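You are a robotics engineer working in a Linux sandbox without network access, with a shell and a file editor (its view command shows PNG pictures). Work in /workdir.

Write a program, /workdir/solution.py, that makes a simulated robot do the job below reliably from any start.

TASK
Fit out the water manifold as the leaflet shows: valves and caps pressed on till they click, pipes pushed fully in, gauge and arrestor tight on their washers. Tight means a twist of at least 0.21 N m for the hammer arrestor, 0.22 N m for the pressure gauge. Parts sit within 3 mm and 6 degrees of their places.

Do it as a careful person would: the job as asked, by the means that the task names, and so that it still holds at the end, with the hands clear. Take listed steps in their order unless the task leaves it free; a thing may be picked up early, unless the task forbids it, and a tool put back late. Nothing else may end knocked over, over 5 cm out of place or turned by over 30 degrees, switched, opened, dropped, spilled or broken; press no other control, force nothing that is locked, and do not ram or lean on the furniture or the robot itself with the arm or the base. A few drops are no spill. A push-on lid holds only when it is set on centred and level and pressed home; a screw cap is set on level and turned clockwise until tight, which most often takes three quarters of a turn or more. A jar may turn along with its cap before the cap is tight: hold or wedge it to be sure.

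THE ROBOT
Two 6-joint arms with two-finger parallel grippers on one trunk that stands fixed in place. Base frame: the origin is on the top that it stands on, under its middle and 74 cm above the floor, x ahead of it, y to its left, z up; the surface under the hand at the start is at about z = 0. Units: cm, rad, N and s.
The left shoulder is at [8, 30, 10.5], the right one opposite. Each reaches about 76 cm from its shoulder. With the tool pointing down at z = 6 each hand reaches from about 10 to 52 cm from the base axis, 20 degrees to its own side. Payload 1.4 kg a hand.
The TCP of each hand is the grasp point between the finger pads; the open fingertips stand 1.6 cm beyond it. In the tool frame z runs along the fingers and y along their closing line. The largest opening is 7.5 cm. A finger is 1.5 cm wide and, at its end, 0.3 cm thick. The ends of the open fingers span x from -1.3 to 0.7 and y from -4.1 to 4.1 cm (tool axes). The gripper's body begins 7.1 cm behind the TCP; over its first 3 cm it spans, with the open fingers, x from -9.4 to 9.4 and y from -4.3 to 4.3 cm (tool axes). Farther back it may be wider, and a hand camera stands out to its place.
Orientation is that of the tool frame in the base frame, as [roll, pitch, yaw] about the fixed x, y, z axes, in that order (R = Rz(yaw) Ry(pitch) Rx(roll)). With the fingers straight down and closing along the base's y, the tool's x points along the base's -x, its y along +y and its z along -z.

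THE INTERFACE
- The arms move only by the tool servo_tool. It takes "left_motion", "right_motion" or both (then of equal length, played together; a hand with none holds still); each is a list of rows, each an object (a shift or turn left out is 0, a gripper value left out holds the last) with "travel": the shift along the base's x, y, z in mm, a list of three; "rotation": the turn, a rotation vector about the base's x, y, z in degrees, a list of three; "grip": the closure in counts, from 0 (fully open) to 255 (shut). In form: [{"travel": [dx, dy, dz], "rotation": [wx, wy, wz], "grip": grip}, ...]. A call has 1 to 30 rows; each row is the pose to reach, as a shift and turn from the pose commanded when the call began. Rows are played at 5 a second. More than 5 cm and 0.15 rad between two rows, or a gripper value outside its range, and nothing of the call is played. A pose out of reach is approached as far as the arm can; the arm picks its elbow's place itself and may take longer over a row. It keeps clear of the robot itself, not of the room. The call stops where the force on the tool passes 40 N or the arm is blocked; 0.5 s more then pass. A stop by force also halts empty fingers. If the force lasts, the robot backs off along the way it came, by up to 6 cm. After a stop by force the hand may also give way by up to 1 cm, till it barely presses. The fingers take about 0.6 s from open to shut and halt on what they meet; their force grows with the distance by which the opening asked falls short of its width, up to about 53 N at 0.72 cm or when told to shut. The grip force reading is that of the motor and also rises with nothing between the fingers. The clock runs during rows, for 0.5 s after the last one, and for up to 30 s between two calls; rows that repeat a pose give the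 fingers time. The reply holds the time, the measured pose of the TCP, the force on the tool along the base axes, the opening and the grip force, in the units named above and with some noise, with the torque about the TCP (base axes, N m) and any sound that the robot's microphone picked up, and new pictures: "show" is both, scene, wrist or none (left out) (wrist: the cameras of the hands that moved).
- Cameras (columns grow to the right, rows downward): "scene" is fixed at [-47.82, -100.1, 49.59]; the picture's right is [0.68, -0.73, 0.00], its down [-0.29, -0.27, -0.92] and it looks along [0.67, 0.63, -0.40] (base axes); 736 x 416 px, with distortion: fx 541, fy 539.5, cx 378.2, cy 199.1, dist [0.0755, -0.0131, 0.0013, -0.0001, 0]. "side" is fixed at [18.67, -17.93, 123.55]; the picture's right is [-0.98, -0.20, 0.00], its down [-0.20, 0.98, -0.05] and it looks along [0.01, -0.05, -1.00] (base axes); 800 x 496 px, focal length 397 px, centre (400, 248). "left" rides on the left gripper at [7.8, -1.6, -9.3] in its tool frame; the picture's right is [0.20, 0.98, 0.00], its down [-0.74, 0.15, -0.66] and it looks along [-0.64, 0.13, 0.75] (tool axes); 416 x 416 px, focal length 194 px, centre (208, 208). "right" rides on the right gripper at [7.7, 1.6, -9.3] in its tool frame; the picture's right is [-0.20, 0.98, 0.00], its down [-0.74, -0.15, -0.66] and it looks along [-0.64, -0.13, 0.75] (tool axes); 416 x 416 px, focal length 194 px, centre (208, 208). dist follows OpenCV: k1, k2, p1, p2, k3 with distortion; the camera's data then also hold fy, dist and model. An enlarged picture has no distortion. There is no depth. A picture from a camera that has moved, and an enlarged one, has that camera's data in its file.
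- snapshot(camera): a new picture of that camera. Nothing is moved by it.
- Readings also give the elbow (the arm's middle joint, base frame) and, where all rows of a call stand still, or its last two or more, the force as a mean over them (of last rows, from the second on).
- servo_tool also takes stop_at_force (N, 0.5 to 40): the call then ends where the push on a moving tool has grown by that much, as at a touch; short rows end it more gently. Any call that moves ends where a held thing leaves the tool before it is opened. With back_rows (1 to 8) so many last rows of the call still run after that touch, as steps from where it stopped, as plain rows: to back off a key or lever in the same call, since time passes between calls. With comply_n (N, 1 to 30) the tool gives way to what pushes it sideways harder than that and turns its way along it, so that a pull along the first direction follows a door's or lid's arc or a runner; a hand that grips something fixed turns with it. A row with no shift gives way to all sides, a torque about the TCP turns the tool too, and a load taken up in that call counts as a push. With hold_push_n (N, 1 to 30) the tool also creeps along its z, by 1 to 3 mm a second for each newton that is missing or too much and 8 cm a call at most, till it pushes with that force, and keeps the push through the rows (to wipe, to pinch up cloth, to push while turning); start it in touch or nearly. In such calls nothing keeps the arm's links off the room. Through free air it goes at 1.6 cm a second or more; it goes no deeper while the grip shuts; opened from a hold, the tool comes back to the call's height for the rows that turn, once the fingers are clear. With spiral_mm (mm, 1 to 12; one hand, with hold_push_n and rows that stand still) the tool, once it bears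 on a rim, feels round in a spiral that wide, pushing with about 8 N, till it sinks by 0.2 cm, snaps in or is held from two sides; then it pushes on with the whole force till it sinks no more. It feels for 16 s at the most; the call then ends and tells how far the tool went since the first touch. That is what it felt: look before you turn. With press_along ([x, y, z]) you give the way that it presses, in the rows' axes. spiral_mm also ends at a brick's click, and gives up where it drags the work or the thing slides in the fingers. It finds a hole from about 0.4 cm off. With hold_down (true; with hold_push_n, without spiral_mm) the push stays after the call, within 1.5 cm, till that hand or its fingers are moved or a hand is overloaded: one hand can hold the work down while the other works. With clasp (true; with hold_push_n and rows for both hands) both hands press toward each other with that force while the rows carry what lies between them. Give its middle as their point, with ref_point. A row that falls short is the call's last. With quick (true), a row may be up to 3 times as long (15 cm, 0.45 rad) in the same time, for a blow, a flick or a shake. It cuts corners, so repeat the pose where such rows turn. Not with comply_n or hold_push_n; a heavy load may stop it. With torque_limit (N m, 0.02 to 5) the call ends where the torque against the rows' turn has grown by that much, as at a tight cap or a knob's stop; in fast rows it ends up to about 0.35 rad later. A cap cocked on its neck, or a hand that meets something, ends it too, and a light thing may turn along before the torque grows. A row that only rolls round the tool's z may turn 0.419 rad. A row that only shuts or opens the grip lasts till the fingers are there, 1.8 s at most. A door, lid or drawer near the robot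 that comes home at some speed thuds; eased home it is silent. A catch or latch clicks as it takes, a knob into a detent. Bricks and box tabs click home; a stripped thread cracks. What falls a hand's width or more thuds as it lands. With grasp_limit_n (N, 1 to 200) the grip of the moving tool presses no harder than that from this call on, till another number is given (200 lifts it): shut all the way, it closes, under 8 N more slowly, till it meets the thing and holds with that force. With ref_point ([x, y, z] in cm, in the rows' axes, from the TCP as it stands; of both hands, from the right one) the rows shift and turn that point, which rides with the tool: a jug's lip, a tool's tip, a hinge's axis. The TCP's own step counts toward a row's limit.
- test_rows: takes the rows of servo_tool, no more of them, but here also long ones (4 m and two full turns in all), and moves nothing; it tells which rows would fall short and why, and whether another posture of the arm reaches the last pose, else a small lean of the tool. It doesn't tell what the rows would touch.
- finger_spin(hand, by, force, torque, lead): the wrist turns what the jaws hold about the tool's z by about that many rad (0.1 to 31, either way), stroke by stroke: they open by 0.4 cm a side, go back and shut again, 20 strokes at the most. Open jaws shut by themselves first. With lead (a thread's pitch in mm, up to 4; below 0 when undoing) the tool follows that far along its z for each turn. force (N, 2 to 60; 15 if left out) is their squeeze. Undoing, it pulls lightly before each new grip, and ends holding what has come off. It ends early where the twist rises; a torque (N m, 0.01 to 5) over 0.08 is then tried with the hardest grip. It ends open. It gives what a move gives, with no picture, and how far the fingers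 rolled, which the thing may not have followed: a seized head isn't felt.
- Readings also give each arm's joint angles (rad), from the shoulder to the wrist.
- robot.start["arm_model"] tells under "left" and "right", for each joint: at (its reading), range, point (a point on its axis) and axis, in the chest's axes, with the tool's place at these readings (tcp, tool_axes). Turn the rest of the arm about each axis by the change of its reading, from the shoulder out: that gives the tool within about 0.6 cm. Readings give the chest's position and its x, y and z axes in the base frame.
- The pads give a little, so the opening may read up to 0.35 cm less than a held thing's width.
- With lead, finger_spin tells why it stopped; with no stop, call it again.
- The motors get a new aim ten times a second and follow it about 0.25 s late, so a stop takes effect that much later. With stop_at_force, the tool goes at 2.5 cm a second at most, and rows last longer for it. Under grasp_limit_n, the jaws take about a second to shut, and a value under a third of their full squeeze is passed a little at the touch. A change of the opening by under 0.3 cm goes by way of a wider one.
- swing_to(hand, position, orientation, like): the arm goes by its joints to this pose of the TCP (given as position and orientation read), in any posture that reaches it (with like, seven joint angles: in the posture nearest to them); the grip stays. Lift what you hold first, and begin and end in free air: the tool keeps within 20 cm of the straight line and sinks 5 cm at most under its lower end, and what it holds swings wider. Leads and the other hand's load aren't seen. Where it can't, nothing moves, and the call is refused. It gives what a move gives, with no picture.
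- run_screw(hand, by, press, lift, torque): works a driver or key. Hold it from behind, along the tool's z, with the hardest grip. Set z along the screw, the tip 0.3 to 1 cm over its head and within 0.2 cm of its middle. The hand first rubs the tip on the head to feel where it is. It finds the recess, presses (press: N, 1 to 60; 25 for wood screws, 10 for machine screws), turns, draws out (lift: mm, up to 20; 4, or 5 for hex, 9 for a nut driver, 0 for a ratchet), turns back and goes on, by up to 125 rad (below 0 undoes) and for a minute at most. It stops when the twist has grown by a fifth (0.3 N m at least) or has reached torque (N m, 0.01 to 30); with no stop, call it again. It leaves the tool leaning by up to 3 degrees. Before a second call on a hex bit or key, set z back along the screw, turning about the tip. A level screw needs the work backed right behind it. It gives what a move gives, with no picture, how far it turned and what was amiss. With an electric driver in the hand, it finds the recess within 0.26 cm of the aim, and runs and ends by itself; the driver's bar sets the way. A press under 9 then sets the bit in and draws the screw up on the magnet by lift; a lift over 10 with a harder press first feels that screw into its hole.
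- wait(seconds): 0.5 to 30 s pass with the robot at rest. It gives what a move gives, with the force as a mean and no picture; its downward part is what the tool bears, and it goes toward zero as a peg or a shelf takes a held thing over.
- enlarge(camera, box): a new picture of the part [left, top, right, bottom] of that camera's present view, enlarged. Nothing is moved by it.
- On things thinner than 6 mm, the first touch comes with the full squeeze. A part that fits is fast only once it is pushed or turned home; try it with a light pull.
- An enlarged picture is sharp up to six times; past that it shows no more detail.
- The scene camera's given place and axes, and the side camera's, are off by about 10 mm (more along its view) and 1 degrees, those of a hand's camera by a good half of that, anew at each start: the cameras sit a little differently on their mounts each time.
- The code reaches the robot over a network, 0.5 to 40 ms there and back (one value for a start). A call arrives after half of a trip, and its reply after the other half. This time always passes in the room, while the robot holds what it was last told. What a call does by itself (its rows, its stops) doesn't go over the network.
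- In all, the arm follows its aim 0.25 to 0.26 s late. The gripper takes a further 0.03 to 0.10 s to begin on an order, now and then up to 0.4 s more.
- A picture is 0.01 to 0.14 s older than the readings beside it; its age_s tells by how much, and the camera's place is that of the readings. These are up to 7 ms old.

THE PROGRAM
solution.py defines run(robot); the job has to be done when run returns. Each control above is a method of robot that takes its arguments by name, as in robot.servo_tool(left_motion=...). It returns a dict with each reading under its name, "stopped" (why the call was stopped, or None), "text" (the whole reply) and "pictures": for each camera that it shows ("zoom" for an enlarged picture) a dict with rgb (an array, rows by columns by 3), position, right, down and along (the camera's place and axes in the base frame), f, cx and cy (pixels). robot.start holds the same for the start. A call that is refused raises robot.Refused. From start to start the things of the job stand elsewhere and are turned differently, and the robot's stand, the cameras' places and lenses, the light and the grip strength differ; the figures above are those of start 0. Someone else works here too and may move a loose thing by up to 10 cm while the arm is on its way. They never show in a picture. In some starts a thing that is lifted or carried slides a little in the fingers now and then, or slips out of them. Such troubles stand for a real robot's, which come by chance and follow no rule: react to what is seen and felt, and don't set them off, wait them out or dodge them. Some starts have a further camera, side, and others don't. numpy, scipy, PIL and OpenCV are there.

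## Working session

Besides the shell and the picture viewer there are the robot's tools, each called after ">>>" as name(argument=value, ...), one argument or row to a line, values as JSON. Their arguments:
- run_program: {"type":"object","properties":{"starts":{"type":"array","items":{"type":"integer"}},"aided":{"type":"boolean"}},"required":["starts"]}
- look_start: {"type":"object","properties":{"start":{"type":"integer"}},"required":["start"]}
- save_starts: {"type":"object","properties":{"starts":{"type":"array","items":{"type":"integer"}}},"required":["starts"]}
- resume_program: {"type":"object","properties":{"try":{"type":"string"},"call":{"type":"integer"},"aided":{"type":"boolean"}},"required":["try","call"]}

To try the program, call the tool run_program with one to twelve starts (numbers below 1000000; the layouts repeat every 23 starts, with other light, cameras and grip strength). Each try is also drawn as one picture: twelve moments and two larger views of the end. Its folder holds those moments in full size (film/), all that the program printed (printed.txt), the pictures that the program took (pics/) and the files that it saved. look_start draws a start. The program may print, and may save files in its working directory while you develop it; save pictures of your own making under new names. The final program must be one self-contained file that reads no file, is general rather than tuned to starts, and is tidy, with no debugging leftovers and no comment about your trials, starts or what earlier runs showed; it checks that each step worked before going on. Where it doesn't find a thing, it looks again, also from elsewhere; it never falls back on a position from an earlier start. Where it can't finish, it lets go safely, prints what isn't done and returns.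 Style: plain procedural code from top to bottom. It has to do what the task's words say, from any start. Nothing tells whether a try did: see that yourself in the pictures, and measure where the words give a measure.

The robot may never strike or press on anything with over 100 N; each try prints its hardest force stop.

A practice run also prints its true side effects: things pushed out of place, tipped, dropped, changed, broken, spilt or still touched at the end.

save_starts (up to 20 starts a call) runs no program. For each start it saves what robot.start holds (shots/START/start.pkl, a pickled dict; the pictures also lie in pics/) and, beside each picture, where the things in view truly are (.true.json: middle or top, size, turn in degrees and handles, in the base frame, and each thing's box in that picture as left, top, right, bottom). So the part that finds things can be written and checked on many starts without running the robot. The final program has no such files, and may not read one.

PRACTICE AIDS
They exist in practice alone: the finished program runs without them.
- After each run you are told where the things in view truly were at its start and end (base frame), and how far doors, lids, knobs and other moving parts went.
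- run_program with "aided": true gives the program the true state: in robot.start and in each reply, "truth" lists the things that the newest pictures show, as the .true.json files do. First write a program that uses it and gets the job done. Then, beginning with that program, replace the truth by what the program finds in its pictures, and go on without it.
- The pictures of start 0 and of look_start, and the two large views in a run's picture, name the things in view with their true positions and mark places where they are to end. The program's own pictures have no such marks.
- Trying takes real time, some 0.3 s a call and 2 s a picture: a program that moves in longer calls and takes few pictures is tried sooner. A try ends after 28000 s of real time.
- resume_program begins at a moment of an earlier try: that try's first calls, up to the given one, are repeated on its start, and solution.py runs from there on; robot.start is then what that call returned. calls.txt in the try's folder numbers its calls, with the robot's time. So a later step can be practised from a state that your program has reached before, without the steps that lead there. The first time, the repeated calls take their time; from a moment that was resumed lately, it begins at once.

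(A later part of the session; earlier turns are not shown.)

View /workdir/v/a.png

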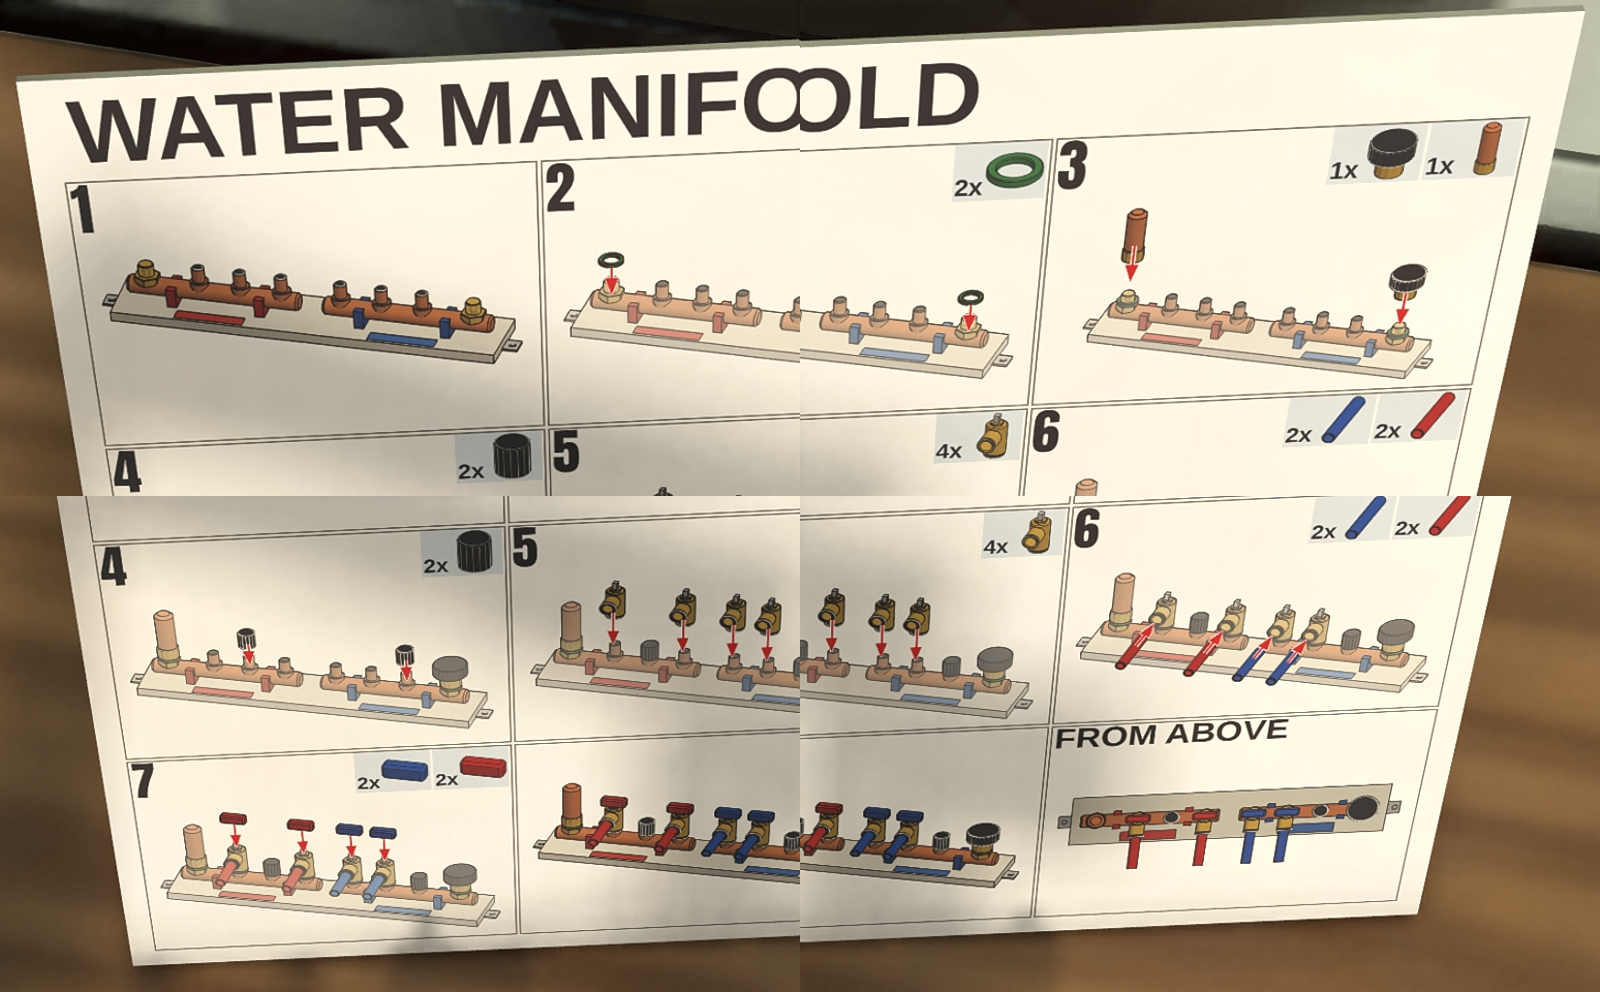

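View /workdir/v/b.png

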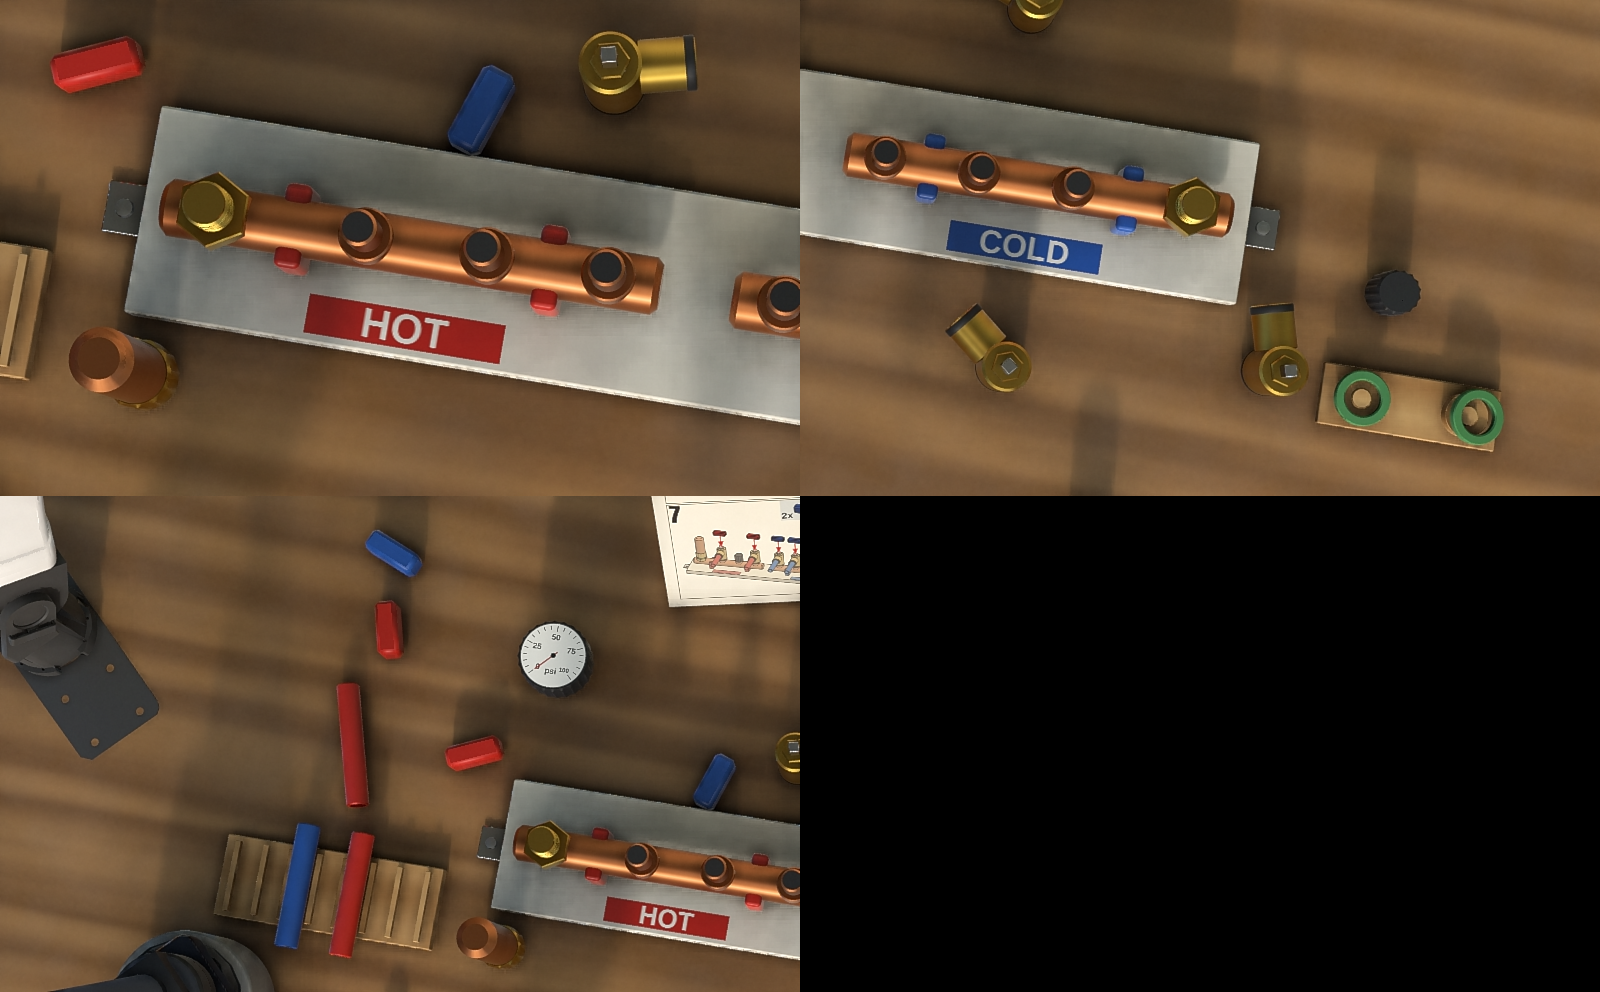

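```bash
mkdir -p /workdir/dev; cd /workdir; cat > dev/kin.py <<'E'
import numpy as np
from scipy.spatial.transform import Rotation as Rot
SIDE={'left':1.0,'right':-1.0}
UPPER=26.4; FORE=np.hypot(24.5,6.0); BEND=np.arctan2(6.0,24.5); NECK=7.4; TIP=np.array([4.4,0.0,16.63])
def rx(a): c,s=np.cos(a),np.sin(a); return np.array([[1,0,0],[0,c,-s],[0,s,c]])
def ry(a): c,s=np.cos(a),np.sin(a); return np.array([[c,0,s],[0,1,0],[-s,0,c]])
def rz(a): c,s=np.cos(a),np.sin(a); return np.array([[c,-s,0],[s,c,0],[0,0,1]])
def pose(R=np.eye(3),p=(0,0,0)):
    T=np.eye(4); T[:3,:3]=R; T[:3,3]=p; return T
def inv(T): return pose(T[:3,:3].T,-T[:3,:3].T@T[:3,3])
def jq(r,h):
    q=np.array(r[h+'_joint angles'])[[0,1,3,4,5,6]].copy()
    return conv(q,h)
def conv(q,h):
    q=np.array(q,float); q[4]-=np.pi/2
    if h=='left': q[[0,4,5]]*=-1
    return q
def fk(h,q):
    R=rz(q[0]); p=np.array([6,30*SIDE[h],10.5])+R@[2,0,0]
    p=p+R@ry(q[1])@[0,0,UPPER]
    p=p+R@ry(q[1]+q[2]-BEND)@[0,0,FORE]
    R=R@ry(q[1]+q[2]+q[3]); p=p+R@[0,0,NECK]
    R=R@rx(q[4])@rz(q[5])
    return pose(R,p+R@TIP)
def ik(h,T):
    R=T[:3,:3]; w=T[:3,3]-R@TIP-[6,30*SIDE[h],10.5]
    q0=np.arctan2(w[1],w[0]); M=rz(-q0)@R
    ph=np.arctan2(M[0,2],M[2,2])%(2*np.pi); q4=-np.arcsin(np.clip(M[1,2],-1,1)); q5=np.arctan2(M[1,0],M[1,1])
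    x=np.hypot(w[0],w[1])-2-NECK*np.sin(ph); z=w[2]-NECK*np.cos(ph)
    c=(x*x+z*z-UPPER**2-FORE**2)/(2*UPPER*FORE)
    if abs(c)>1: return None
    e=np.arccos(c); q1=np.arctan2(x,z)-np.arctan2(FORE*np.sin(e),UPPER+FORE*c)
    return np.array([q0,q1,e+BEND,ph-q1-e-BEND,q4,q5])
LO=np.array([-2.58,-1.535,0.035,-1.535,-1.535,-2.059]);HI=np.array([2.58,2.059,3.054,1.535,1.535,2.059])
def ok(q): return q is not None and (q>LO).all() and (q<HI).all()
def rd(r,h): return pose(Rot.from_euler('xyz',r[h+'_orientation']).as_matrix(),r[h+'_position'])
def rv(R): return Rot.from_matrix(R).as_rotvec()
def rm(v): return Rot.from_rotvec(v).as_matrix()
def row(T0,T,grip=None):
    d={'travel':((T[:3,3]-T0[:3,3])*10).tolist(),'rotation':np.degrees(rv(T[:3,:3]@T0[:3,:3].T)).tolist()}
    if grip is not None: d['grip']=grip
    return d
E
python3 -c "
import sys; sys.path.insert(0,'dev')
from kin import *
import pickle,json
np.set_printoptions(precision=3,suppress=True,linewidth=150)
for s in (0,1,2,9):
  d=pickle.load(open(f'shots/{s}/start.pkl','rb'))
  for h in SIDE:
    m=d['arm_model'][h]; q=conv(np.array(m['at'])[[0,1,3,4,5,6]],h); T=fk(h,q)
    print(T[:3,3]-[0,0,10.5]-m['tcp'], rv(T[:3,:3]@np.array(m['tool_axes'])), ik(h,rd(d,h))-q, d[h+'_position'])
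    p=d['pictures'][h]; C=inv(rd(d,h))@pose(np.c_[p['right'],p['down'],p['along']],p['position']); print('   cam',C[:3,3],np.degrees(rv(C[:3,:3])))
for s in range(23):
    th={}
    for c in ('side','scene'):
      for t in json.load(open(f'shots/{s}/pics/000_{c}.true.json'))['things']: th[tuple(t['centre'])]=t
    o=[]
    for t in th.values():
        c=np.array(t['centre']); r=np.hypot(c[0]-6,c[1]+30); l=np.hypot(c[0]-6,c[1]-30)
        o.append('%s%d/%d'%(t['name'].split()[-1][0],r,l)+('(t%d z%.1f)'%(t['tilt'],c[2]) if t['tilt'] not in (0,90) else ''))
    print(s,len(th),' '.join(sorted(o)))
"
cat > solution.py <<'E'
import pickle, time, os, sys
sys.path.insert(0,'/workdir/dev')
from kin import *
np.set_printoptions(precision=3,suppress=True,linewidth=150)
def run(robot):
    h='right'; r=robot.start; print('t0',time.time())
    cmd=rd(r,h); qc=ik(h,cmd); log=[]
    def go(q,hold=0,**kw):
        nonlocal cmd,qc
        n=1
        while True:
            Ts=[fk(h,qc+(q-qc)*i/n) for i in range(n+1)]
            if all(np.linalg.norm(a[:3,3]-b[:3,3])<4.5 and np.linalg.norm(rv(a[:3,:3].T@b[:3,:3]))<0.14 for a,b in zip(Ts,Ts[1:])): break
            n+=1
        t=time.time()
        r=robot.servo_tool(right_motion=[row(cmd,T) for T in Ts[1:]+[Ts[-1]]*hold],**kw)
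        cmd=Ts[-1]; qc=q.copy(); qm=ik(h,rd(r,h))
        print('%.2f'%(time.time()-t),r['time_s'],n,r['stopped'],'err mrad',(1000*(qm-q)).round(1),'F',r[h+'_wrist_force'],r[h+'_ft_torque'], (1000*(qm-jq(r,h))).round(0))
        log.append((q.copy(),qm,r))
        return r
    q0=ik(h,pose(ry(np.pi-0.5),[33,-30,22]))
    r=go(q0,show='wrist'); print(r['text'])
    print(robot.test_rows(right_motion=[{'travel':[0,0,0]},{'travel':[0,0,900]}])['text'])
    go(q0); go(q0,hold=3)
    for d in [2,4,6,8,12,16,24,32,40,38,36,32,28,24,20,16,12,8,4,0,-10,-20,-21,-22,-23,-24]:
        print(d,end=' ');go(q0+d/1000*np.array([1,1,-1,1,1,1]))
    t=time.time(); r=robot.snapshot(camera='right'); print('snap',time.time()-t,r['text'],r.keys())
    t=time.time(); r=robot.enlarge(camera='right',box=[100,100,300,300]); print('enl',time.time()-t,r['text'])
    t=time.time(); r=robot.wait(seconds=0.5); print('wait',time.time()-t,r['text'])
    pickle.dump(log,open('out.pkl','wb')); print('t1',time.time())
E
```

```text
[-0.002 -0.    -0.003] [-0. -0. -0.] [-0.     0.    -0.001  0.001 -0.    -0.001] [39.76, 29.47, 11.55]
   cam [ 7.799 -1.531 -9.297] [-34.254 -27.966  74.747]
[-0.    -0.004 -0.009] [-0.  0. -0.] [ 0.    -0.001 -0.    -0.    -0.     0.   ] [39.9, -29.48, 12.06]
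   cam [ 7.687  1.549 -9.315] [-29.39  -36.228  96.798]
[ 0.002 -0.    -0.001] [-0.  0. -0.] [-0. -0. -0.  0.  0.  0.] [39.75, 29.43, 11.57]
   cam [ 7.816 -1.635 -9.27 ] [-34.272 -27.954  74.7  ]
[-0.001  0.004 -0.004] [0. 0. 0.] [ 0.    -0.    -0.     0.     0.001  0.001] [39.81, -29.48, 12.08]
   cam [ 7.692  1.652 -9.319] [-29.426 -36.237  96.841]
[ 0.    -0.004 -0.002] [ 0.  0. -0.] [ 0.    -0.001  0.001 -0.001  0.     0.001] [39.71, 29.53, 11.51]
   cam [ 7.658 -1.592 -9.322] [-34.384 -27.879  74.63 ]
[-0.004  0.003  0.002] [ 0. -0. -0.] [ 0.001 -0.001  0.001 -0.001  0.001  0.   ] [39.85, -29.47, 12.05]
   cam [ 7.785  1.535 -9.336] [-29.536 -36.142  96.805]
[ 0.004 -0.002 -0.001] [-0.  0.  0.] [-0.    -0.001  0.001 -0.001 -0.    -0.001] [39.97, 29.51, 11.11]
   cam [ 7.752 -1.526 -9.317] [-34.334 -28.014  74.763]
[-0.     0.    -0.004] [ 0.  0. -0.] [ 0.001 -0.     0.    -0.001  0.001  0.   ] [18.61, -53.02, 12.17]
   cam [ 7.721  1.552 -9.328] [-29.599 -36.32   96.879]
0 16 c39/95 c42/100 h35/69 h38/58 h46/29 h56/24 p19/40 p26/39 p37/28 p44/22 v32/79 v37/97 v39/87 v53/113 w39/98 w45/105
1 16 c35/60 c46/93 h33/70 h48/42 h49/54 h53/20 p22/42 p26/35 p33/27 p54/35 v18/70 v40/82 v45/101 v58/111 w36/94 w42/100
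2 16 c14/72 c24/82 h40/45 h49/53 h55/30 h56/23 p29/32 p40/30 p45/25 p47/37 v21/74 v31/74 v32/92 v39/89 w36/94 w42/100
3 16 c31/73 c52/99 h14/51 h18/55 h35/54 h44/74 p33/38 p40/30 p44/38 p55/28 v22/77 v35/94 v39/94 v52/106 w36/94 w42/100
4 16 c13/56 c18/77 h15/44 h19/44 h34/64 h59/28 p28/37 p35/25 p41/20 p49/34 v21/74 v32/92 v57/112 v58/103 w36/94 w42/100
5 16 c13/66 c27/63 h20/44 h36/58 h50/14 h52/40 p20/39 p29/36 p37/23 p49/29 v27/86 v46/94 v47/105 v59/108 w39/98 w45/105
6 16 c27/68 c31/91 h36/39 h43/16 h44/36 h50/24 p26/40 p33/32 p37/28 p40/25 v39/83 v52/104 v60/119 v61/115 w39/98 w45/105
7 16 c19/49 c38/86 h46/14 h54/47 h57/42 h62/36 p23/38 p32/29 p41/20 p43/27 v37/90 v40/83 v51/105 v61/112 w36/94 w42/100
8 16 c31/73 c31/88 h39/40 h41/64 h59/39 h60/19 p26/37 p33/27 p36/33 p39/30 v29/89 v36/90 v40/89 v51/108 w36/94 w42/100
9 16 c40/86 c61/97 h39/33 h39/50 h49/25 h55/26 p17/42 p30/30 p33/27 p41/24 v38/76 v44/57 v52/71 v53/91 w57/97 w63/103(t12 z1.7)
10 16 c36/91 c37/85 h26/38 h40/49 h40/75 h63/34 p40/30 p41/21 p42/41 p43/27 v26/82 v41/101 v45/89 v55/109 w36/94 w42/100
11 16 c37/71 c40/95 h40/49 h46/37 h52/49 h54/58 p23/40 p38/23 p40/30 p50/34 v24/84 v29/63 v31/75 v53/112 w36/94 w42/100
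12 16 c15/64 c20/77 h39/44 h39/54 h43/20 h57/45 p24/36 p31/38 p43/27 p45/41 v29/87 v38/87 v39/94 v58/108 w36/94 w42/100
13 16 a43/45 c39/48 h21/40 h34/55 h43/53 h49/49 p33/28 p35/39 p40/30 p43/27 v22/82 v42/101 v48/96 v60/111 w36/94 w42/101(t8 z1.7)
14 16 c16/74 c42/92 h39/56 h42/18 h44/40 h50/11 p24/39 p31/35 p43/27 p54/30 v13/67 v21/80 v46/98 v54/111 w36/94 w42/100
15 16 c30/62 c44/89 h44/46 h51/56 h55/31 h63/39 p27/33 p33/27 p34/39 p43/27 v24/79 v35/89 v53/103 v61/112 w36/94 w42/100
16 16 c52/75 c63/85 h48/40 h55/36 h56/20 h60/42 p17/43 p33/27 p35/35 p41/28 v34/81 v50/91 v69/98 v75/111 w57/97 w63/103
17 16 c20/77 c47/95 h42/49 h45/59 h48/34 h53/24 p27/36 p36/23 p40/30 p45/26 v21/80 v31/72 v37/93 v41/92 w36/94 w42/100
18 16 c15/63 c60/108 h13/50 h32/29 h57/18 h57/43 p27/39 p37/43 p39/22 p43/27 v21/81 v23/79 v32/74 v60/98 w36/94 w42/100
19 16 c41/47 c49/94 h22/45 h25/50 h45/18 h51/47 p30/30 p33/27 p37/32 p41/25 v28/68 v49/68 v61/105 v71/97 w57/97 w63/103
20 16 c34/75 c55/44 h55/11 h70/29 h74/40 h79/37 p63/27 p68/19 p71/20 p80/26 v28/65 v29/79 v35/64 v39/49 w15/65 w17/71
21 16 c34/93 c58/112 h21/42 h23/47 h40/48 h47/25 p27/42 p35/34 p39/31 p44/43 v23/77 v33/89 v38/98 v44/93 w41/99 w47/105
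22 16 c35/91 c63/104 h23/38 h28/32 h28/40 h57/22 p37/25 p40/31 p40/42 p47/38 v21/81 v36/82 v46/95 v48/105 w36/94 w42/100
```

>>> run_program(
  starts=[1,2,3],
)

```text
start 1: the program ran to its end; ended at 24 s after 33 calls; force stops 0; side effects: none; picture: runs/005_start1/film.png
truly, at the start (base frame, cm): red tee handle middle [24.1, 20.0, 0.9], turned 167.0 degrees; red pipe middle [11.0, 3.4, 0.8], turned -111.0 degrees; red tee handle middle [39.1, -32.1, 0.9], turned -13.0 degrees; red pipe middle [13.5, -4.6, 0.8], turned -62.0 degrees; blue tee handle middle [40.1, 4.6, 0.9], turned -109.0 degrees; blue pipe middle [37.5, 13.9, 0.8], turned -126.0 degrees; blue tee handle middle [48.5, -4.6, 0.9], turned -71.0 degrees; blue pipe middle [18.4, -10.8, 0.8], turned -88.0 degrees; fiber washer middle [21.0, -63.4, 1.8], turned -90.0 degrees; fiber washer middle [20.9, -69.6, 1.8], turned -93.0 degrees; stop valve middle [29.8, -69.0, 3.4], turned 52.0 degrees; stop valve middle [43.2, -74.7, 3.4], turned 124.0 degrees; stop valve middle [21.7, -39.2, 3.4], turned 119.0 degrees; stop valve middle [44.0, -42.8, 3.4], turned -152.0 degrees; blanking cap middle [45.2, -54.7, 1.4], turned 15.0 degrees; blanking cap middle [39.8, -20.7, 1.4], turned 153.0 degrees
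truly, at the end (base frame, cm): red tee handle middle [24.1, 20.0, 0.9], turned 167.0 degrees; red pipe middle [11.0, 3.4, 0.8], turned -111.0 degrees; red tee handle middle [39.1, -32.1, 0.9], turned -13.0 degrees; red pipe middle [13.5, -4.6, 0.8], turned -62.0 degrees; blue tee handle middle [40.1, 4.6, 0.9], turned -109.0 degrees; blue pipe middle [37.5, 13.9, 0.8], turned -126.0 degrees; blue tee handle middle [48.5, -4.6, 0.9], turned -71.0 degrees; blue pipe middle [18.4, -10.8, 0.8], turned -88.0 degrees; fiber washer middle [21.0, -63.4, 1.8], turned -90.0 degrees; fiber washer middle [20.9, -69.6, 1.8], turned -93.0 degrees; stop valve middle [29.8, -69.0, 3.4], turned 52.0 degrees; stop valve middle [43.2, -74.7, 3.4], turned 124.0 degrees; stop valve middle [21.7, -39.2, 3.4], turned 119.0 degrees; stop valve middle [44.0, -42.8, 3.4], turned -152.0 degrees; blanking cap middle [45.2, -54.7, 1.4], turned 15.0 degrees; blanking cap middle [39.8, -20.7, 1.4], turned 153.0 degrees
 14.7 1 None err mrad [  2.4  10.9 -11.1   9.5   3.4   3.2] F [1.7, 0.0, 1.6] [-0.01, 0.03, -0.05] [-1. -0. -0. -0. -1. -1.]
16 0.63 15.4 1 None err mrad [ -0.4  14.6 -14.4  13.   -0.2   2. ] F [1.8, 0.3, 1.9] [-0.01, 0.0, -0.03] [-0. -1.  0. -1. -0.  1.]
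12 0.72 16.1 1 None err mrad [ -1.2  10.  -10.9  11.2   3.5   5.2] F [2.9, 0.7, 4.3] [-0.07, 0.08, -0.02] [ 1. -0. -1.  0. -1.  0.]
8 1.25 16.9 1 None err mrad [  1.2  14.5 -13.   14.6   5.8   6. ] F [2.6, 1.3, 2.8] [-0.04, 0.03, -0.05] [-1.  1. -2.  2. -2. -2.]
4 0.75 17.6 1 None err mrad [  4.1  10.5 -10.1  12.7   8.5   7.2] F [2.8, 0.2, 3.3] [-0.02, 0.05, -0.02] [-1.  0. -2.  3. -2. -1.]
0 0.71 18.4 1 None err mrad [ 7.2  6.3 -6.2 10.  11.6 11.3] F [2.8, 0.7, 3.5] [-0.04, 0.09, -0.06] [ 0.  1. -1.  1.  1.  1.]
-10 0.62 19.1 1 None err mrad [ 9.4  8.9 -4.1  9.3 18.  14.4] F [2.1, 0.7, 2.5] [-0.01, 0.04, -0.05] [-1. -2. -0. -1.  1.  1.]
-20 0.69 19.9 1 None err mrad [ 4.8 10.9 -8.  11.2  7.8  8.1] F [4.6, -0.1, 3.8] [0.01, 0.07, -0.03] [ 1.  2. -1.  1. -0.  0.]
-21 0.68 20.6 1 None err mrad [ 4.4 11.8 -8.5 11.8  8.2  7.9] F [0.2, 1.2, 0.2] [-0.01, 0.02, -0.07] [-1. -1. -1. -1. -1. -1.]
-22 0.53 21.4 1 None err mrad [ 5.4 12.8 -9.5 12.8  9.2  8.9] F [0.1, 0.9, 0.5] [0.02, 0.03, -0.04] [-1. -1. -1. -1. -1. -1.]
-23 1.14 22.1 1 None err mrad [ 2.  10.8 -9.8  9.2  4.9  6.1] F [3.5, 1.3, 4.4] [0.0, 0.07, -0.05] [-0.  0.  0.  0. -0. -1.]
-24 0.55 22.9 1 None err mrad [ 3.8  8.4 -4.5  7.3  6.3  7.8] F [2.4, 1.2, 1.7] [0.02, 0.06, -0.05] [ 1. -2.  1. -2.  0. -0.]
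snap 0.5143983364105225 taken dict_keys(['stopped', 'text', 'taken', 'pictures'])
enl 0.5260884761810303 2.08 times; it has an f, cx and cy of its own
wait 0.722287654876709 time_s: 24.0
left_position: [39.75, 29.4, 11.57]
left_orientation: [-3.129, -0.009, -3.14]
left_wrist_force: [0.4, 0.2, 0.0]
left_mean force: [-0.09, -0.09, -0.21]
left_ft_torque: [-0.01, 0.02, 0.02]
left_width: 7.51
left_gripper_force: 0.1
left_joint angles: [0.01, 0.436, 0.0, 1.33, 1.384, 1.559, 0.01]
left_elbow: [19.2, 29.9, 34.4]
right_position: [32.93, -30.32, 21.91]
right_orientation: [3.133, 0.511, 3.138]
right_wrist_force: [2.3, 1.3, 1.9]
right_mean force: [2.32, 0.79, 2.32]
right_ft_torque: [-0.01, 0.07, -0.04]
right_width: 7.51
right_gripper_force: 0.1
right_joint angles: [-0.021, -0.251, 0.0, 1.7, 1.182, 1.553, -0.016]
right_elbow: [1.4, -29.9, 36.09]
chest position: [0.01, 0.01, 10.49]
chest axes: [[1.0, 0.0, 0.0], [0.0, 1.0, 0.0], [0.0, 0.0, 1.0]]
t1 1797975128.1543431

start 2: the program ran to its end; ended at 24 s after 33 calls; force stops 0; side effects: none; picture: runs/005_start2/film.png
truly, at the start (base frame, cm): red tee handle middle [36.5, -3.6, 0.9], turned -74.0 degrees; red pipe middle [35.6, 7.2, 0.8], turned -68.0 degrees; red tee handle middle [47.8, -3.7, 0.9], turned -123.0 degrees; red pipe middle [24.5, 5.5, 1.8], turned -90.0 degrees; blue tee handle middle [28.4, 21.7, 0.9], turned -54.0 degrees; blue pipe middle [23.8, 11.5, 1.8], turned -90.0 degrees; blue tee handle middle [34.3, 17.6, 0.9], turned 125.0 degrees; blue pipe middle [13.3, -1.4, 0.8], turned -85.0 degrees; fiber washer middle [21.0, -63.4, 1.8], turned -90.0 degrees; fiber washer middle [21.0, -69.6, 1.8], turned -90.0 degrees; stop valve middle [36.9, -38.0, 3.4], turned 170.0 degrees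; stop valve middle [9.4, -62.6, 3.4], turned -133.0 degrees; stop valve middle [23.6, -42.9, 3.4], turned 103.0 degrees; stop valve middle [37.9, -54.0, 3.4], turned -174.0 degrees; blanking cap middle [14.7, -42.2, 1.4], turned 120.0 degrees; blanking cap middle [17.4, -51.7, 1.4], turned -101.0 degrees
truly, at the end (base frame, cm): red tee handle middle [36.5, -3.6, 0.9], turned -74.0 degrees; red pipe middle [35.6, 7.2, 0.8], turned -68.0 degrees; red tee handle middle [47.8, -3.7, 0.9], turned -123.0 degrees; red pipe middle [24.5, 5.5, 1.8], turned -90.0 degrees; blue tee handle middle [28.4, 21.7, 0.9], turned -54.0 degrees; blue pipe middle [23.8, 11.5, 1.8], turned -90.0 degrees; blue tee handle middle [34.3, 17.6, 0.9], turned 125.0 degrees; blue pipe middle [13.3, -1.4, 0.8], turned -85.0 degrees; fiber washer middle [21.0, -63.4, 1.8], turned -90.0 degrees; fiber washer middle [21.0, -69.6, 1.8], turned -90.0 degrees; stop valve middle [36.9, -38.0, 3.4], turned 170.0 degrees; stop valve middle [9.4, -62.6, 3.4], turned -133.0 degrees; stop valve middle [23.6, -42.9, 3.4], turned 103.0 degrees; stop valve middle [37.9, -54.0, 3.4], turned -174.0 degrees; blanking cap middle [14.7, -42.2, 1.4], turned 120.0 degrees; blanking cap middle [17.4, -51.7, 1.4], turned -101.0 degrees
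. -0.  0.]
20 0.75 14.6 1 None err mrad [ 4.9  8.6 -5.8  7.7  3.8  9.9] F [0.9, 0.0, 0.8] [0.03, 0.03, -0.01] [ 1. -1.  0. -0.  2. -0.]
16 0.78 15.3 1 None err mrad [ 3.1  8.3 -5.1  5.   0.1  2.4] F [-0.6, -1.0, -1.5] [0.04, -0.03, 0.07] [ 0. -0. -1.  2. -1. -1.]
12 0.64 16.1 1 None err mrad [ 5.2 11.8 -8.3  8.7  4.1  6.5] F [2.3, 0.0, 1.6] [0.0, 0.04, 0.01] [ 1.  1. -0.  2. -0.  2.]
8 1.25 16.8 1 None err mrad [  4.8  14.8 -11.2  11.5   3.4  11. ] F [1.4, 1.2, 2.3] [0.0, 0.04, -0.04] [1. 0. 1. 1. 1. 2.]
4 0.73 17.5 1 None err mrad [  7.9  12.8 -11.7  13.    8.8   9.7] F [1.4, 1.3, 2.0] [0.01, 0.05, -0.07] [-0.  1. -1.  1.  1. -0.]
0 0.56 18.3 1 None err mrad [ 3.2  6.1 -7.2 12.1  3.8  4.2] F [1.9, -0.2, 1.7] [-0.02, 0.04, -0.06] [ 0.  1. -1.  1.  1.  1.]
-10 0.56 19.0 1 None err mrad [  2.7  11.1 -11.9  16.8   7.9   3.1] F [2.3, 1.8, 1.3] [0.01, 0.06, -0.1] [-0.  1. -1.  1. -0.  0.]
-20 0.55 19.8 1 None err mrad [ 1.   5.  -5.4 10.5  3.9  4.8] F [0.0, 1.4, 0.1] [-0.03, 0.03, -0.12] [-0.  1.  1.  1. -0.  1.]
-21 0.64 20.5 1 None err mrad [ 1.5  6.  -6.4 11.5  4.7  5.4] F [1.4, 1.1, 1.6] [-0.03, 0.08, -0.06] [-0.  1.  0.  1. -3. -2.]
-22 0.52 21.2 1 None err mrad [ 2.5  7.  -7.4 12.5  5.7  6.4] F [0.6, 1.6, 1.7] [-0.01, 0.08, -0.08] [-0.  1.  0.  1. -3. -2.]
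-23 1.00 22.0 1 None err mrad [ 3.5  7.9 -7.9 13.1  6.7  7.4] F [1.5, 0.6, 1.3] [0.0, 0.09, -0.08] [-0.  1.  1.  0. -3. -2.]
-24 0.56 22.7 1 None err mrad [ 4.1  8.9 -8.9 14.2  7.5  8. ] F [2.2, 1.9, 2.0] [0.0, 0.05, -0.07] [-1.  1. -1.  0. -3.  0.]
snap 0.5365846157073975 taken dict_keys(['stopped', 'text', 'taken', 'pictures'])
enl 0.6940708160400391 2.08 times; it has an f, cx and cy of its own
wait 0.8619499206542969 time_s: 23.8
left_position: [39.72, 29.51, 11.51]
left_orientation: [-3.131, -0.012, -3.138]
left_wrist_force: [-0.5, -0.9, 0.6]
left_mean force: [0.03, -0.14, -0.06]
left_ft_torque: [-0.02, 0.0, 0.01]
left_width: 7.5
left_gripper_force: 0.0
left_joint angles: [0.007, 0.438, 0.0, 1.328, 1.386, 1.56, 0.012]
left_elbow: [19.21, 29.91, 34.39]
right_position: [32.83, -30.33, 21.98]
right_orientation: [3.134, 0.51, 3.14]
right_wrist_force: [2.5, 1.1, 2.0]
right_mean force: [1.58, 0.97, 1.78]
right_ft_torque: [-0.02, 0.07, -0.06]
right_width: 7.5
right_gripper_force: 0.0
right_joint angles: [-0.019, -0.253, 0.0, 1.698, 1.187, 1.557, -0.016]
right_elbow: [1.41, -29.89, 36.1]
chest position: [0.0, -0.01, 10.5]
chest axes: [[1.0, 0.0, 0.0], [0.0, 1.0, 0.0], [0.0, 0.0, 1.0]]
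t1 1797975128.914303

start 3: the program ran to its end; ended at 23 s after 33 calls; force stops 0; side effects: none; picture: runs/005_start3/film.png
truly, at the start (base frame, cm): red tee handle middle [37.7, -14.8, 0.9], turned 174.0 degrees; red pipe middle [32.5, 18.3, 0.8], turned -92.0 degrees; red tee handle middle [50.1, -30.1, 0.9], turned 39.0 degrees; red pipe middle [24.5, 5.5, 1.8], turned -90.0 degrees; blue tee handle middle [16.2, -20.1, 0.9], turned -95.0 degrees; blue pipe middle [35.1, 4.1, 0.8], turned -91.0 degrees; blue tee handle middle [22.9, -23.3, 0.9], turned -157.0 degrees; blue pipe middle [25.7, -3.0, 0.8], turned 102.0 degrees; fiber washer middle [21.0, -63.6, 1.8], turned -93.0 degrees; fiber washer middle [20.7, -69.5, 1.8], turned -93.0 degrees; stop valve middle [31.5, -60.8, 3.4], turned 168.0 degrees; stop valve middle [22.0, -46.2, 3.4], turned 122.0 degrees; stop valve middle [14.8, -64.4, 3.4], turned 30.0 degrees; stop valve middle [37.9, -71.5, 3.4], turned -138.0 degrees; blanking cap middle [37.4, -36.1, 1.4], turned -149.0 degrees; blanking cap middle [49.6, -59.6, 1.4], turned -123.0 degrees
truly, at the end (base frame, cm): red tee handle middle [37.7, -14.8, 0.9], turned 174.0 degrees; red pipe middle [32.5, 18.3, 0.8], turned -92.0 degrees; red tee handle middle [50.1, -30.1, 0.9], turned 39.0 degrees; red pipe middle [24.5, 5.5, 1.8], turned -90.0 degrees; blue tee handle middle [16.2, -20.1, 0.9], turned -95.0 degrees; blue pipe middle [35.1, 4.1, 0.8], turned -91.0 degrees; blue tee handle middle [22.9, -23.3, 0.9], turned -157.0 degrees; blue pipe middle [25.7, -3.0, 0.8], turned 102.0 degrees; fiber washer middle [21.0, -63.6, 1.8], turned -93.0 degrees; fiber washer middle [20.7, -69.5, 1.8], turned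 -93.0 degrees; stop valve middle [31.5, -60.8, 3.4], turned 168.0 degrees; stop valve middle [22.0, -46.2, 3.4], turned 122.0 degrees; stop valve middle [14.8, -64.4, 3.4], turned 30.0 degrees; stop valve middle [37.9, -71.5, 3.4], turned -138.0 degrees; blanking cap middle [37.4, -36.1, 1.4], turned -149.0 degrees; blanking cap middle [49.6, -59.6, 1.4], turned -123.0 degrees
   9.5 -7.3  5.2  5.   8.1] F [2.0, 0.9, 2.1] [-0.05, 0.02, -0.03] [ 0.  0. -0. -1.  1.  0.]
16 0.63 14.8 1 None err mrad [  7.6  13.5 -11.3   9.2   8.8  11.8] F [2.3, 0.2, 2.0] [0.04, 0.01, -0.04] [-0.  0. -0. -1. -1. -0.]
12 0.59 15.5 1 None err mrad [  4.   10.9 -10.7  11.    3.6   5.4] F [2.3, 1.3, 2.2] [-0.02, 0.07, -0.04] [-1.  0. -1.  0. -2. -2.]
8 0.55 16.2 1 None err mrad [ 4.6 11.1 -9.4 15.5  8.9  8.2] F [3.3, 0.9, 2.6] [-0.02, 0.07, -0.03] [ 1. -0.  1.  1.  1.  0.]
4 0.80 16.9 1 None err mrad [  8.6  15.  -12.9  19.1  12.9  12.2] F [3.1, 1.4, 2.6] [-0.02, 0.06, -0.06] [ 1. -0. -0.  0.  1.  0.]
0 1.05 17.6 1 None err mrad [ 3.9  8.6 -7.8 14.2  5.1  6.7] F [0.6, 0.5, -0.2] [-0.03, 0.0, -0.05] [-1.  0. -2.  0. -0. -0.]
-10 0.51 18.4 1 None err mrad [10.6  6.6 -5.2 10.6 13.1  9.1] F [-0.5, 2.8, 0.2] [-0.03, 0.08, -0.09] [ 1.  0.  1.  1. -0. -1.]
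-20 0.58 19.1 1 None err mrad [  6.6   9.1 -12.2  17.2   9.6   7.8] F [3.4, 1.2, 2.9] [-0.01, 0.07, -0.02] [ 1. -0. -1.  2.  0. -0.]
-21 0.52 19.8 1 None err mrad [  6.4  11.2 -10.6  14.5  10.    7.7] F [2.4, 1.3, 3.7] [-0.01, 0.09, -0.08] [ 1.  1. -3.  2.  1.  1.]
-22 0.50 20.5 1 None err mrad [  7.8  11.8 -11.3  15.6  11.2   9. ] F [2.5, 1.1, 2.7] [0.01, 0.07, -0.03] [ 2.  0. -2.  2.  1.  1.]
-23 0.60 21.2 1 None err mrad [  8.8  12.8 -12.3  16.6  12.2  10. ] F [3.1, 0.2, 1.8] [-0.01, 0.05, -0.02] [ 2.  2. -2.  2.  1.  1.]
-24 0.58 21.9 1 None err mrad [  7.8  13.7 -12.8  17.2  11.8   8.5] F [0.9, 0.7, 2.4] [0.0, 0.04, -0.01] [ 1.  0. -2.  1. -0.  0.]
snap 0.5500092506408691 taken dict_keys(['stopped', 'text', 'taken', 'pictures'])
enl 0.5106539726257324 2.08 times; it has an f, cx and cy of its own
wait 0.9865996837615967 time_s: 23.0
left_position: [39.84, 29.52, 10.79]
left_orientation: [-3.133, -0.005, -3.138]
left_wrist_force: [1.0, -0.3, 0.4]
left_mean force: [-0.03, 0.04, -0.04]
left_ft_torque: [-0.01, 0.02, 0.0]
left_width: 7.5
left_gripper_force: 0.1
left_joint angles: [0.009, 0.436, 0.0, 1.36, 1.351, 1.562, 0.012]
left_elbow: [19.2, 29.9, 34.41]
right_position: [32.88, -30.3, 21.96]
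right_orientation: [3.138, 0.506, -3.141]
right_wrist_force: [2.3, 1.6, 1.8]
right_mean force: [1.93, 0.76, 2.24]
right_ft_torque: [-0.02, 0.05, -0.03]
right_width: 7.5
right_gripper_force: 0.0
right_joint angles: [-0.017, -0.25, 0.0, 1.695, 1.189, 1.559, -0.016]
right_elbow: [1.49, -29.89, 36.11]
chest position: [0.02, -0.01, 10.49]
chest axes: [[1.0, 0.0, 0.0], [0.0, 1.0, 0.0], [0.0, 0.0, 1.0]]
t1 1797975131.299847
```

View /workdir/runs/005_start1/film.png

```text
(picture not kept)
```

```bash
cd /workdir
cat > dev/exp.py <<'E'
import pickle,time
from kin import *
np.set_printoptions(precision=3,suppress=True,linewidth=170)
LOG=open('log.txt','w')
def log(*a): print(*a,file=LOG,flush=True)
class Arm:
    def __init__(s,robot,h):
        s.robot=robot; s.h=h; s.r=robot.start; s.cmd=rd(s.r,h); s.qc=ik(h,s.cmd)
    def rows(s,Ts,grip=None,**kw):
        while Ts:
            part,Ts=Ts[:30],Ts[30:]
            s.r=s.robot.servo_tool(**{s.h+'_motion':[row(s.cmd,T,grip) for T in part]},**kw)
            s.cmd=part[-1]; s.qc=ik(s.h,s.cmd)
            if s.r['stopped']: log('STOP',s.r['stopped']); s.cmd=s.T; s.qc=s.q; break
        return s.r
    def go(s,q,hold=0,**kw):
        if np.shape(q)==(4,4): q=ik(s.h,q)
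        assert ok(q),q
        n=1
        while True:
            Ts=[fk(s.h,s.qc+(q-s.qc)*i/n) for i in range(n+1)]
            if all(np.linalg.norm(a[:3,3]-b[:3,3])<4.5 and np.linalg.norm(rv(a[:3,:3].T@b[:3,:3]))<0.14 for a,b in zip(Ts,Ts[1:])): break
            n+=1
        return s.rows(Ts[1:]+[Ts[-1]]*hold,**kw)
    @property
    def T(s): return rd(s.r,s.h)
    @property
    def q(s): return ik(s.h,s.T)
def campose(p): return pose(np.c_[p['right'],p['down'],p['along']],p['position'])
def proj(p,X):
    c=(np.atleast_2d(X)-p['position'])@np.c_[p['right'],p['down'],p['along']]
    return c[:,:2]/c[:,2:]*p['f']+[p['cx'],p['cy']],c[:,2]
def zoom(robot,cam,X,size):
    p=robot.start['pictures'][cam]; uv,z=proj(p,X); uv=uv[0]; h=size*p['f']/z[0]/2; H,W=p['rgb'].shape[:2]; w=h*W/H
    uv=np.clip(uv,[w,h],[W-w,H-h])
    return robot.enlarge(camera=cam,box=[int(v) for v in (uv[0]-w,uv[1]-h,uv[0]+w,uv[1]+h)])['pictures']['zoom']
E
cat > solution.py <<'E'
import sys
sys.path.insert(0,'/workdir/dev')
from exp import *
def run(robot):
    a=Arm(robot,'right'); P={}
    a.go(pose(ry(np.pi),[30,-30,13]))
    P['g0']=zoom(robot,'scene',[32,-30,20],24),a.r
    P['arm']=zoom(robot,'scene',[22,-30,22],50),a.r
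    a.go(pose(rz(np.pi/2)@ry(np.pi),[30,-33,13]))
    P['g1']=zoom(robot,'scene',[30,-33,20],24),a.r
    a.go(a.qc,grip=255,hold=3,show='wrist')
    P['g2']=zoom(robot,'scene',[30,-33,20],24),a.r
    a.go(pose(ry(np.pi-0.7),[33,-30,30]))
    q=a.qc.copy(); q[0]=-2.0; a.go(q)
    for k,X,s in [('v',[9.4,-62.6,3.4],11),('w',[21,-66,2],11),('ga',[31,-57,4],11),('c',[17.4,-51.7,1.4],11),('m',[30,-48,4],12),('ar',[20,-8,5],16)]:
        P[k]=zoom(robot,'scene',X,s),a.r
    for k,X,s in [('t0',[30,-42,4],28),('t1',[30,-18,4],28),('t2',[18,-62,2],22),('t3',[26,8,2],24),('t4',[5,-15,0],45)]:
        P[k]=zoom(robot,'side',X,s),a.r
    pickle.dump(P,open('out.pkl','wb'))
E
```

```text
(no output)
```

>>> run_program(
  starts=[2],
)

```text
start 2: the program ran to its end; ended at 13 s after 20 calls; force stops 0; side effects: none; picture: runs/006_start2/film.png
truly, at the start (base frame, cm): red tee handle middle [36.5, -3.6, 0.9], turned -74.0 degrees; red pipe middle [35.6, 7.2, 0.8], turned -68.0 degrees; red tee handle middle [47.8, -3.7, 0.9], turned -123.0 degrees; red pipe middle [24.5, 5.5, 1.8], turned -90.0 degrees; blue tee handle middle [28.4, 21.7, 0.9], turned -54.0 degrees; blue pipe middle [23.8, 11.5, 1.8], turned -90.0 degrees; blue tee handle middle [34.3, 17.6, 0.9], turned 125.0 degrees; blue pipe middle [13.3, -1.4, 0.8], turned -85.0 degrees; fiber washer middle [21.0, -63.4, 1.8], turned -90.0 degrees; fiber washer middle [21.0, -69.6, 1.8], turned -90.0 degrees; stop valve middle [36.9, -38.0, 3.4], turned 170.0 degrees; stop valve middle [9.4, -62.6, 3.4], turned -133.0 degrees; stop valve middle [23.6, -42.9, 3.4], turned 103.0 degrees; stop valve middle [37.9, -54.0, 3.4], turned -174.0 degrees; blanking cap middle [14.7, -42.2,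 1.4], turned 120.0 degrees; blanking cap middle [17.4, -51.7, 1.4], turned -101.0 degrees
truly, at the end (base frame, cm): red tee handle middle [36.5, -3.6, 0.9], turned -74.0 degrees; red pipe middle [35.6, 7.2, 0.8], turned -68.0 degrees; red tee handle middle [47.8, -3.7, 0.9], turned -123.0 degrees; red pipe middle [24.5, 5.5, 1.8], turned -90.0 degrees; blue tee handle middle [28.4, 21.7, 0.9], turned -54.0 degrees; blue pipe middle [23.8, 11.5, 1.8], turned -90.0 degrees; blue tee handle middle [34.3, 17.6, 0.9], turned 125.0 degrees; blue pipe middle [13.3, -1.4, 0.8], turned -85.0 degrees; fiber washer middle [21.0, -63.4, 1.8], turned -90.0 degrees; fiber washer middle [21.0, -69.6, 1.8], turned -90.0 degrees; stop valve middle [36.9, -38.0, 3.4], turned 170.0 degrees; stop valve middle [9.4, -62.6, 3.4], turned -133.0 degrees; stop valve middle [23.6, -42.9, 3.4], turned 103.0 degrees; stop valve middle [37.9, -54.0, 3.4], turned -174.0 degrees; blanking cap middle [14.7, -42.2, 1.4], turned 120.0 degrees; blanking cap middle [17.4, -51.7, 1.4], turned -101.0 degrees
```

```bash
cd /workdir; cat > dev/vw.py <<'E'
import numpy as np, cv2, glob, pickle
from PIL import Image
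def sheet(ims,cols,name,scale=1):
    H=max(i.shape[0] for i in ims); W=max(i.shape[1] for i in ims)
    rows=-(-len(ims)//cols); o=np.zeros((rows*H,cols*W,3),np.uint8)
    for k,i in enumerate(ims):
        if i.ndim==2: i=np.dstack([i]*3)
        o[k//cols*H:k//cols*H+i.shape[0],k%cols*W:k%cols*W+i.shape[1]]=i
    if scale!=1: o=cv2.resize(o,None,fx=scale,fy=scale,interpolation=cv2.INTER_AREA if scale<1 else cv2.INTER_CUBIC)
    Image.fromarray(o).save('/workdir/v/'+name+'.png')
def last(s): return sorted(glob.glob(f'/workdir/runs/*_start{s}'))[-1]
E
python3 -c "
import sys; sys.path.insert(0,'dev')
from vw import *
P=pickle.load(open(last(2)+'/out.pkl','rb'))
sheet([P[k][0]['rgb'] for k in ('g0','arm','g1','g2')],2,'a')
sheet([P[k][0]['rgb'] for k in ('v','w','ga','c','m','ar')],2,'b')
sheet([P[k][0]['rgb'] for k in ('t0','t1','t2','t3')],2,'c')
for k in P: print(k,P[k][0]['f'],P[k][0]['cx'],P[k][0]['cy'])
"; cat runs/*6_start2/log.txt
```

```text
g0 1576.3 285.7 391.3
arm 736.6 407.5 286.9
g1 1508.7 308.3 374.5
g2 1508.7 308.3 374.5
v 2260.4 752.3 -361.9
w 2235.0 298.9 -419.2
ga 2609.9 3.3 -240.3
c 2736.1 548.4 -315.7
m 2673.3 135.5 -125.7
ar 2926.7 670.4 231.7
t0 2537.3 291.9 -156.9
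t1 2627.1 149.8 232.6
t2 3226.8 669.6 -603.8
t3 3226.8 6.4 744.0
t4 1710.1 491.4 349.4
```

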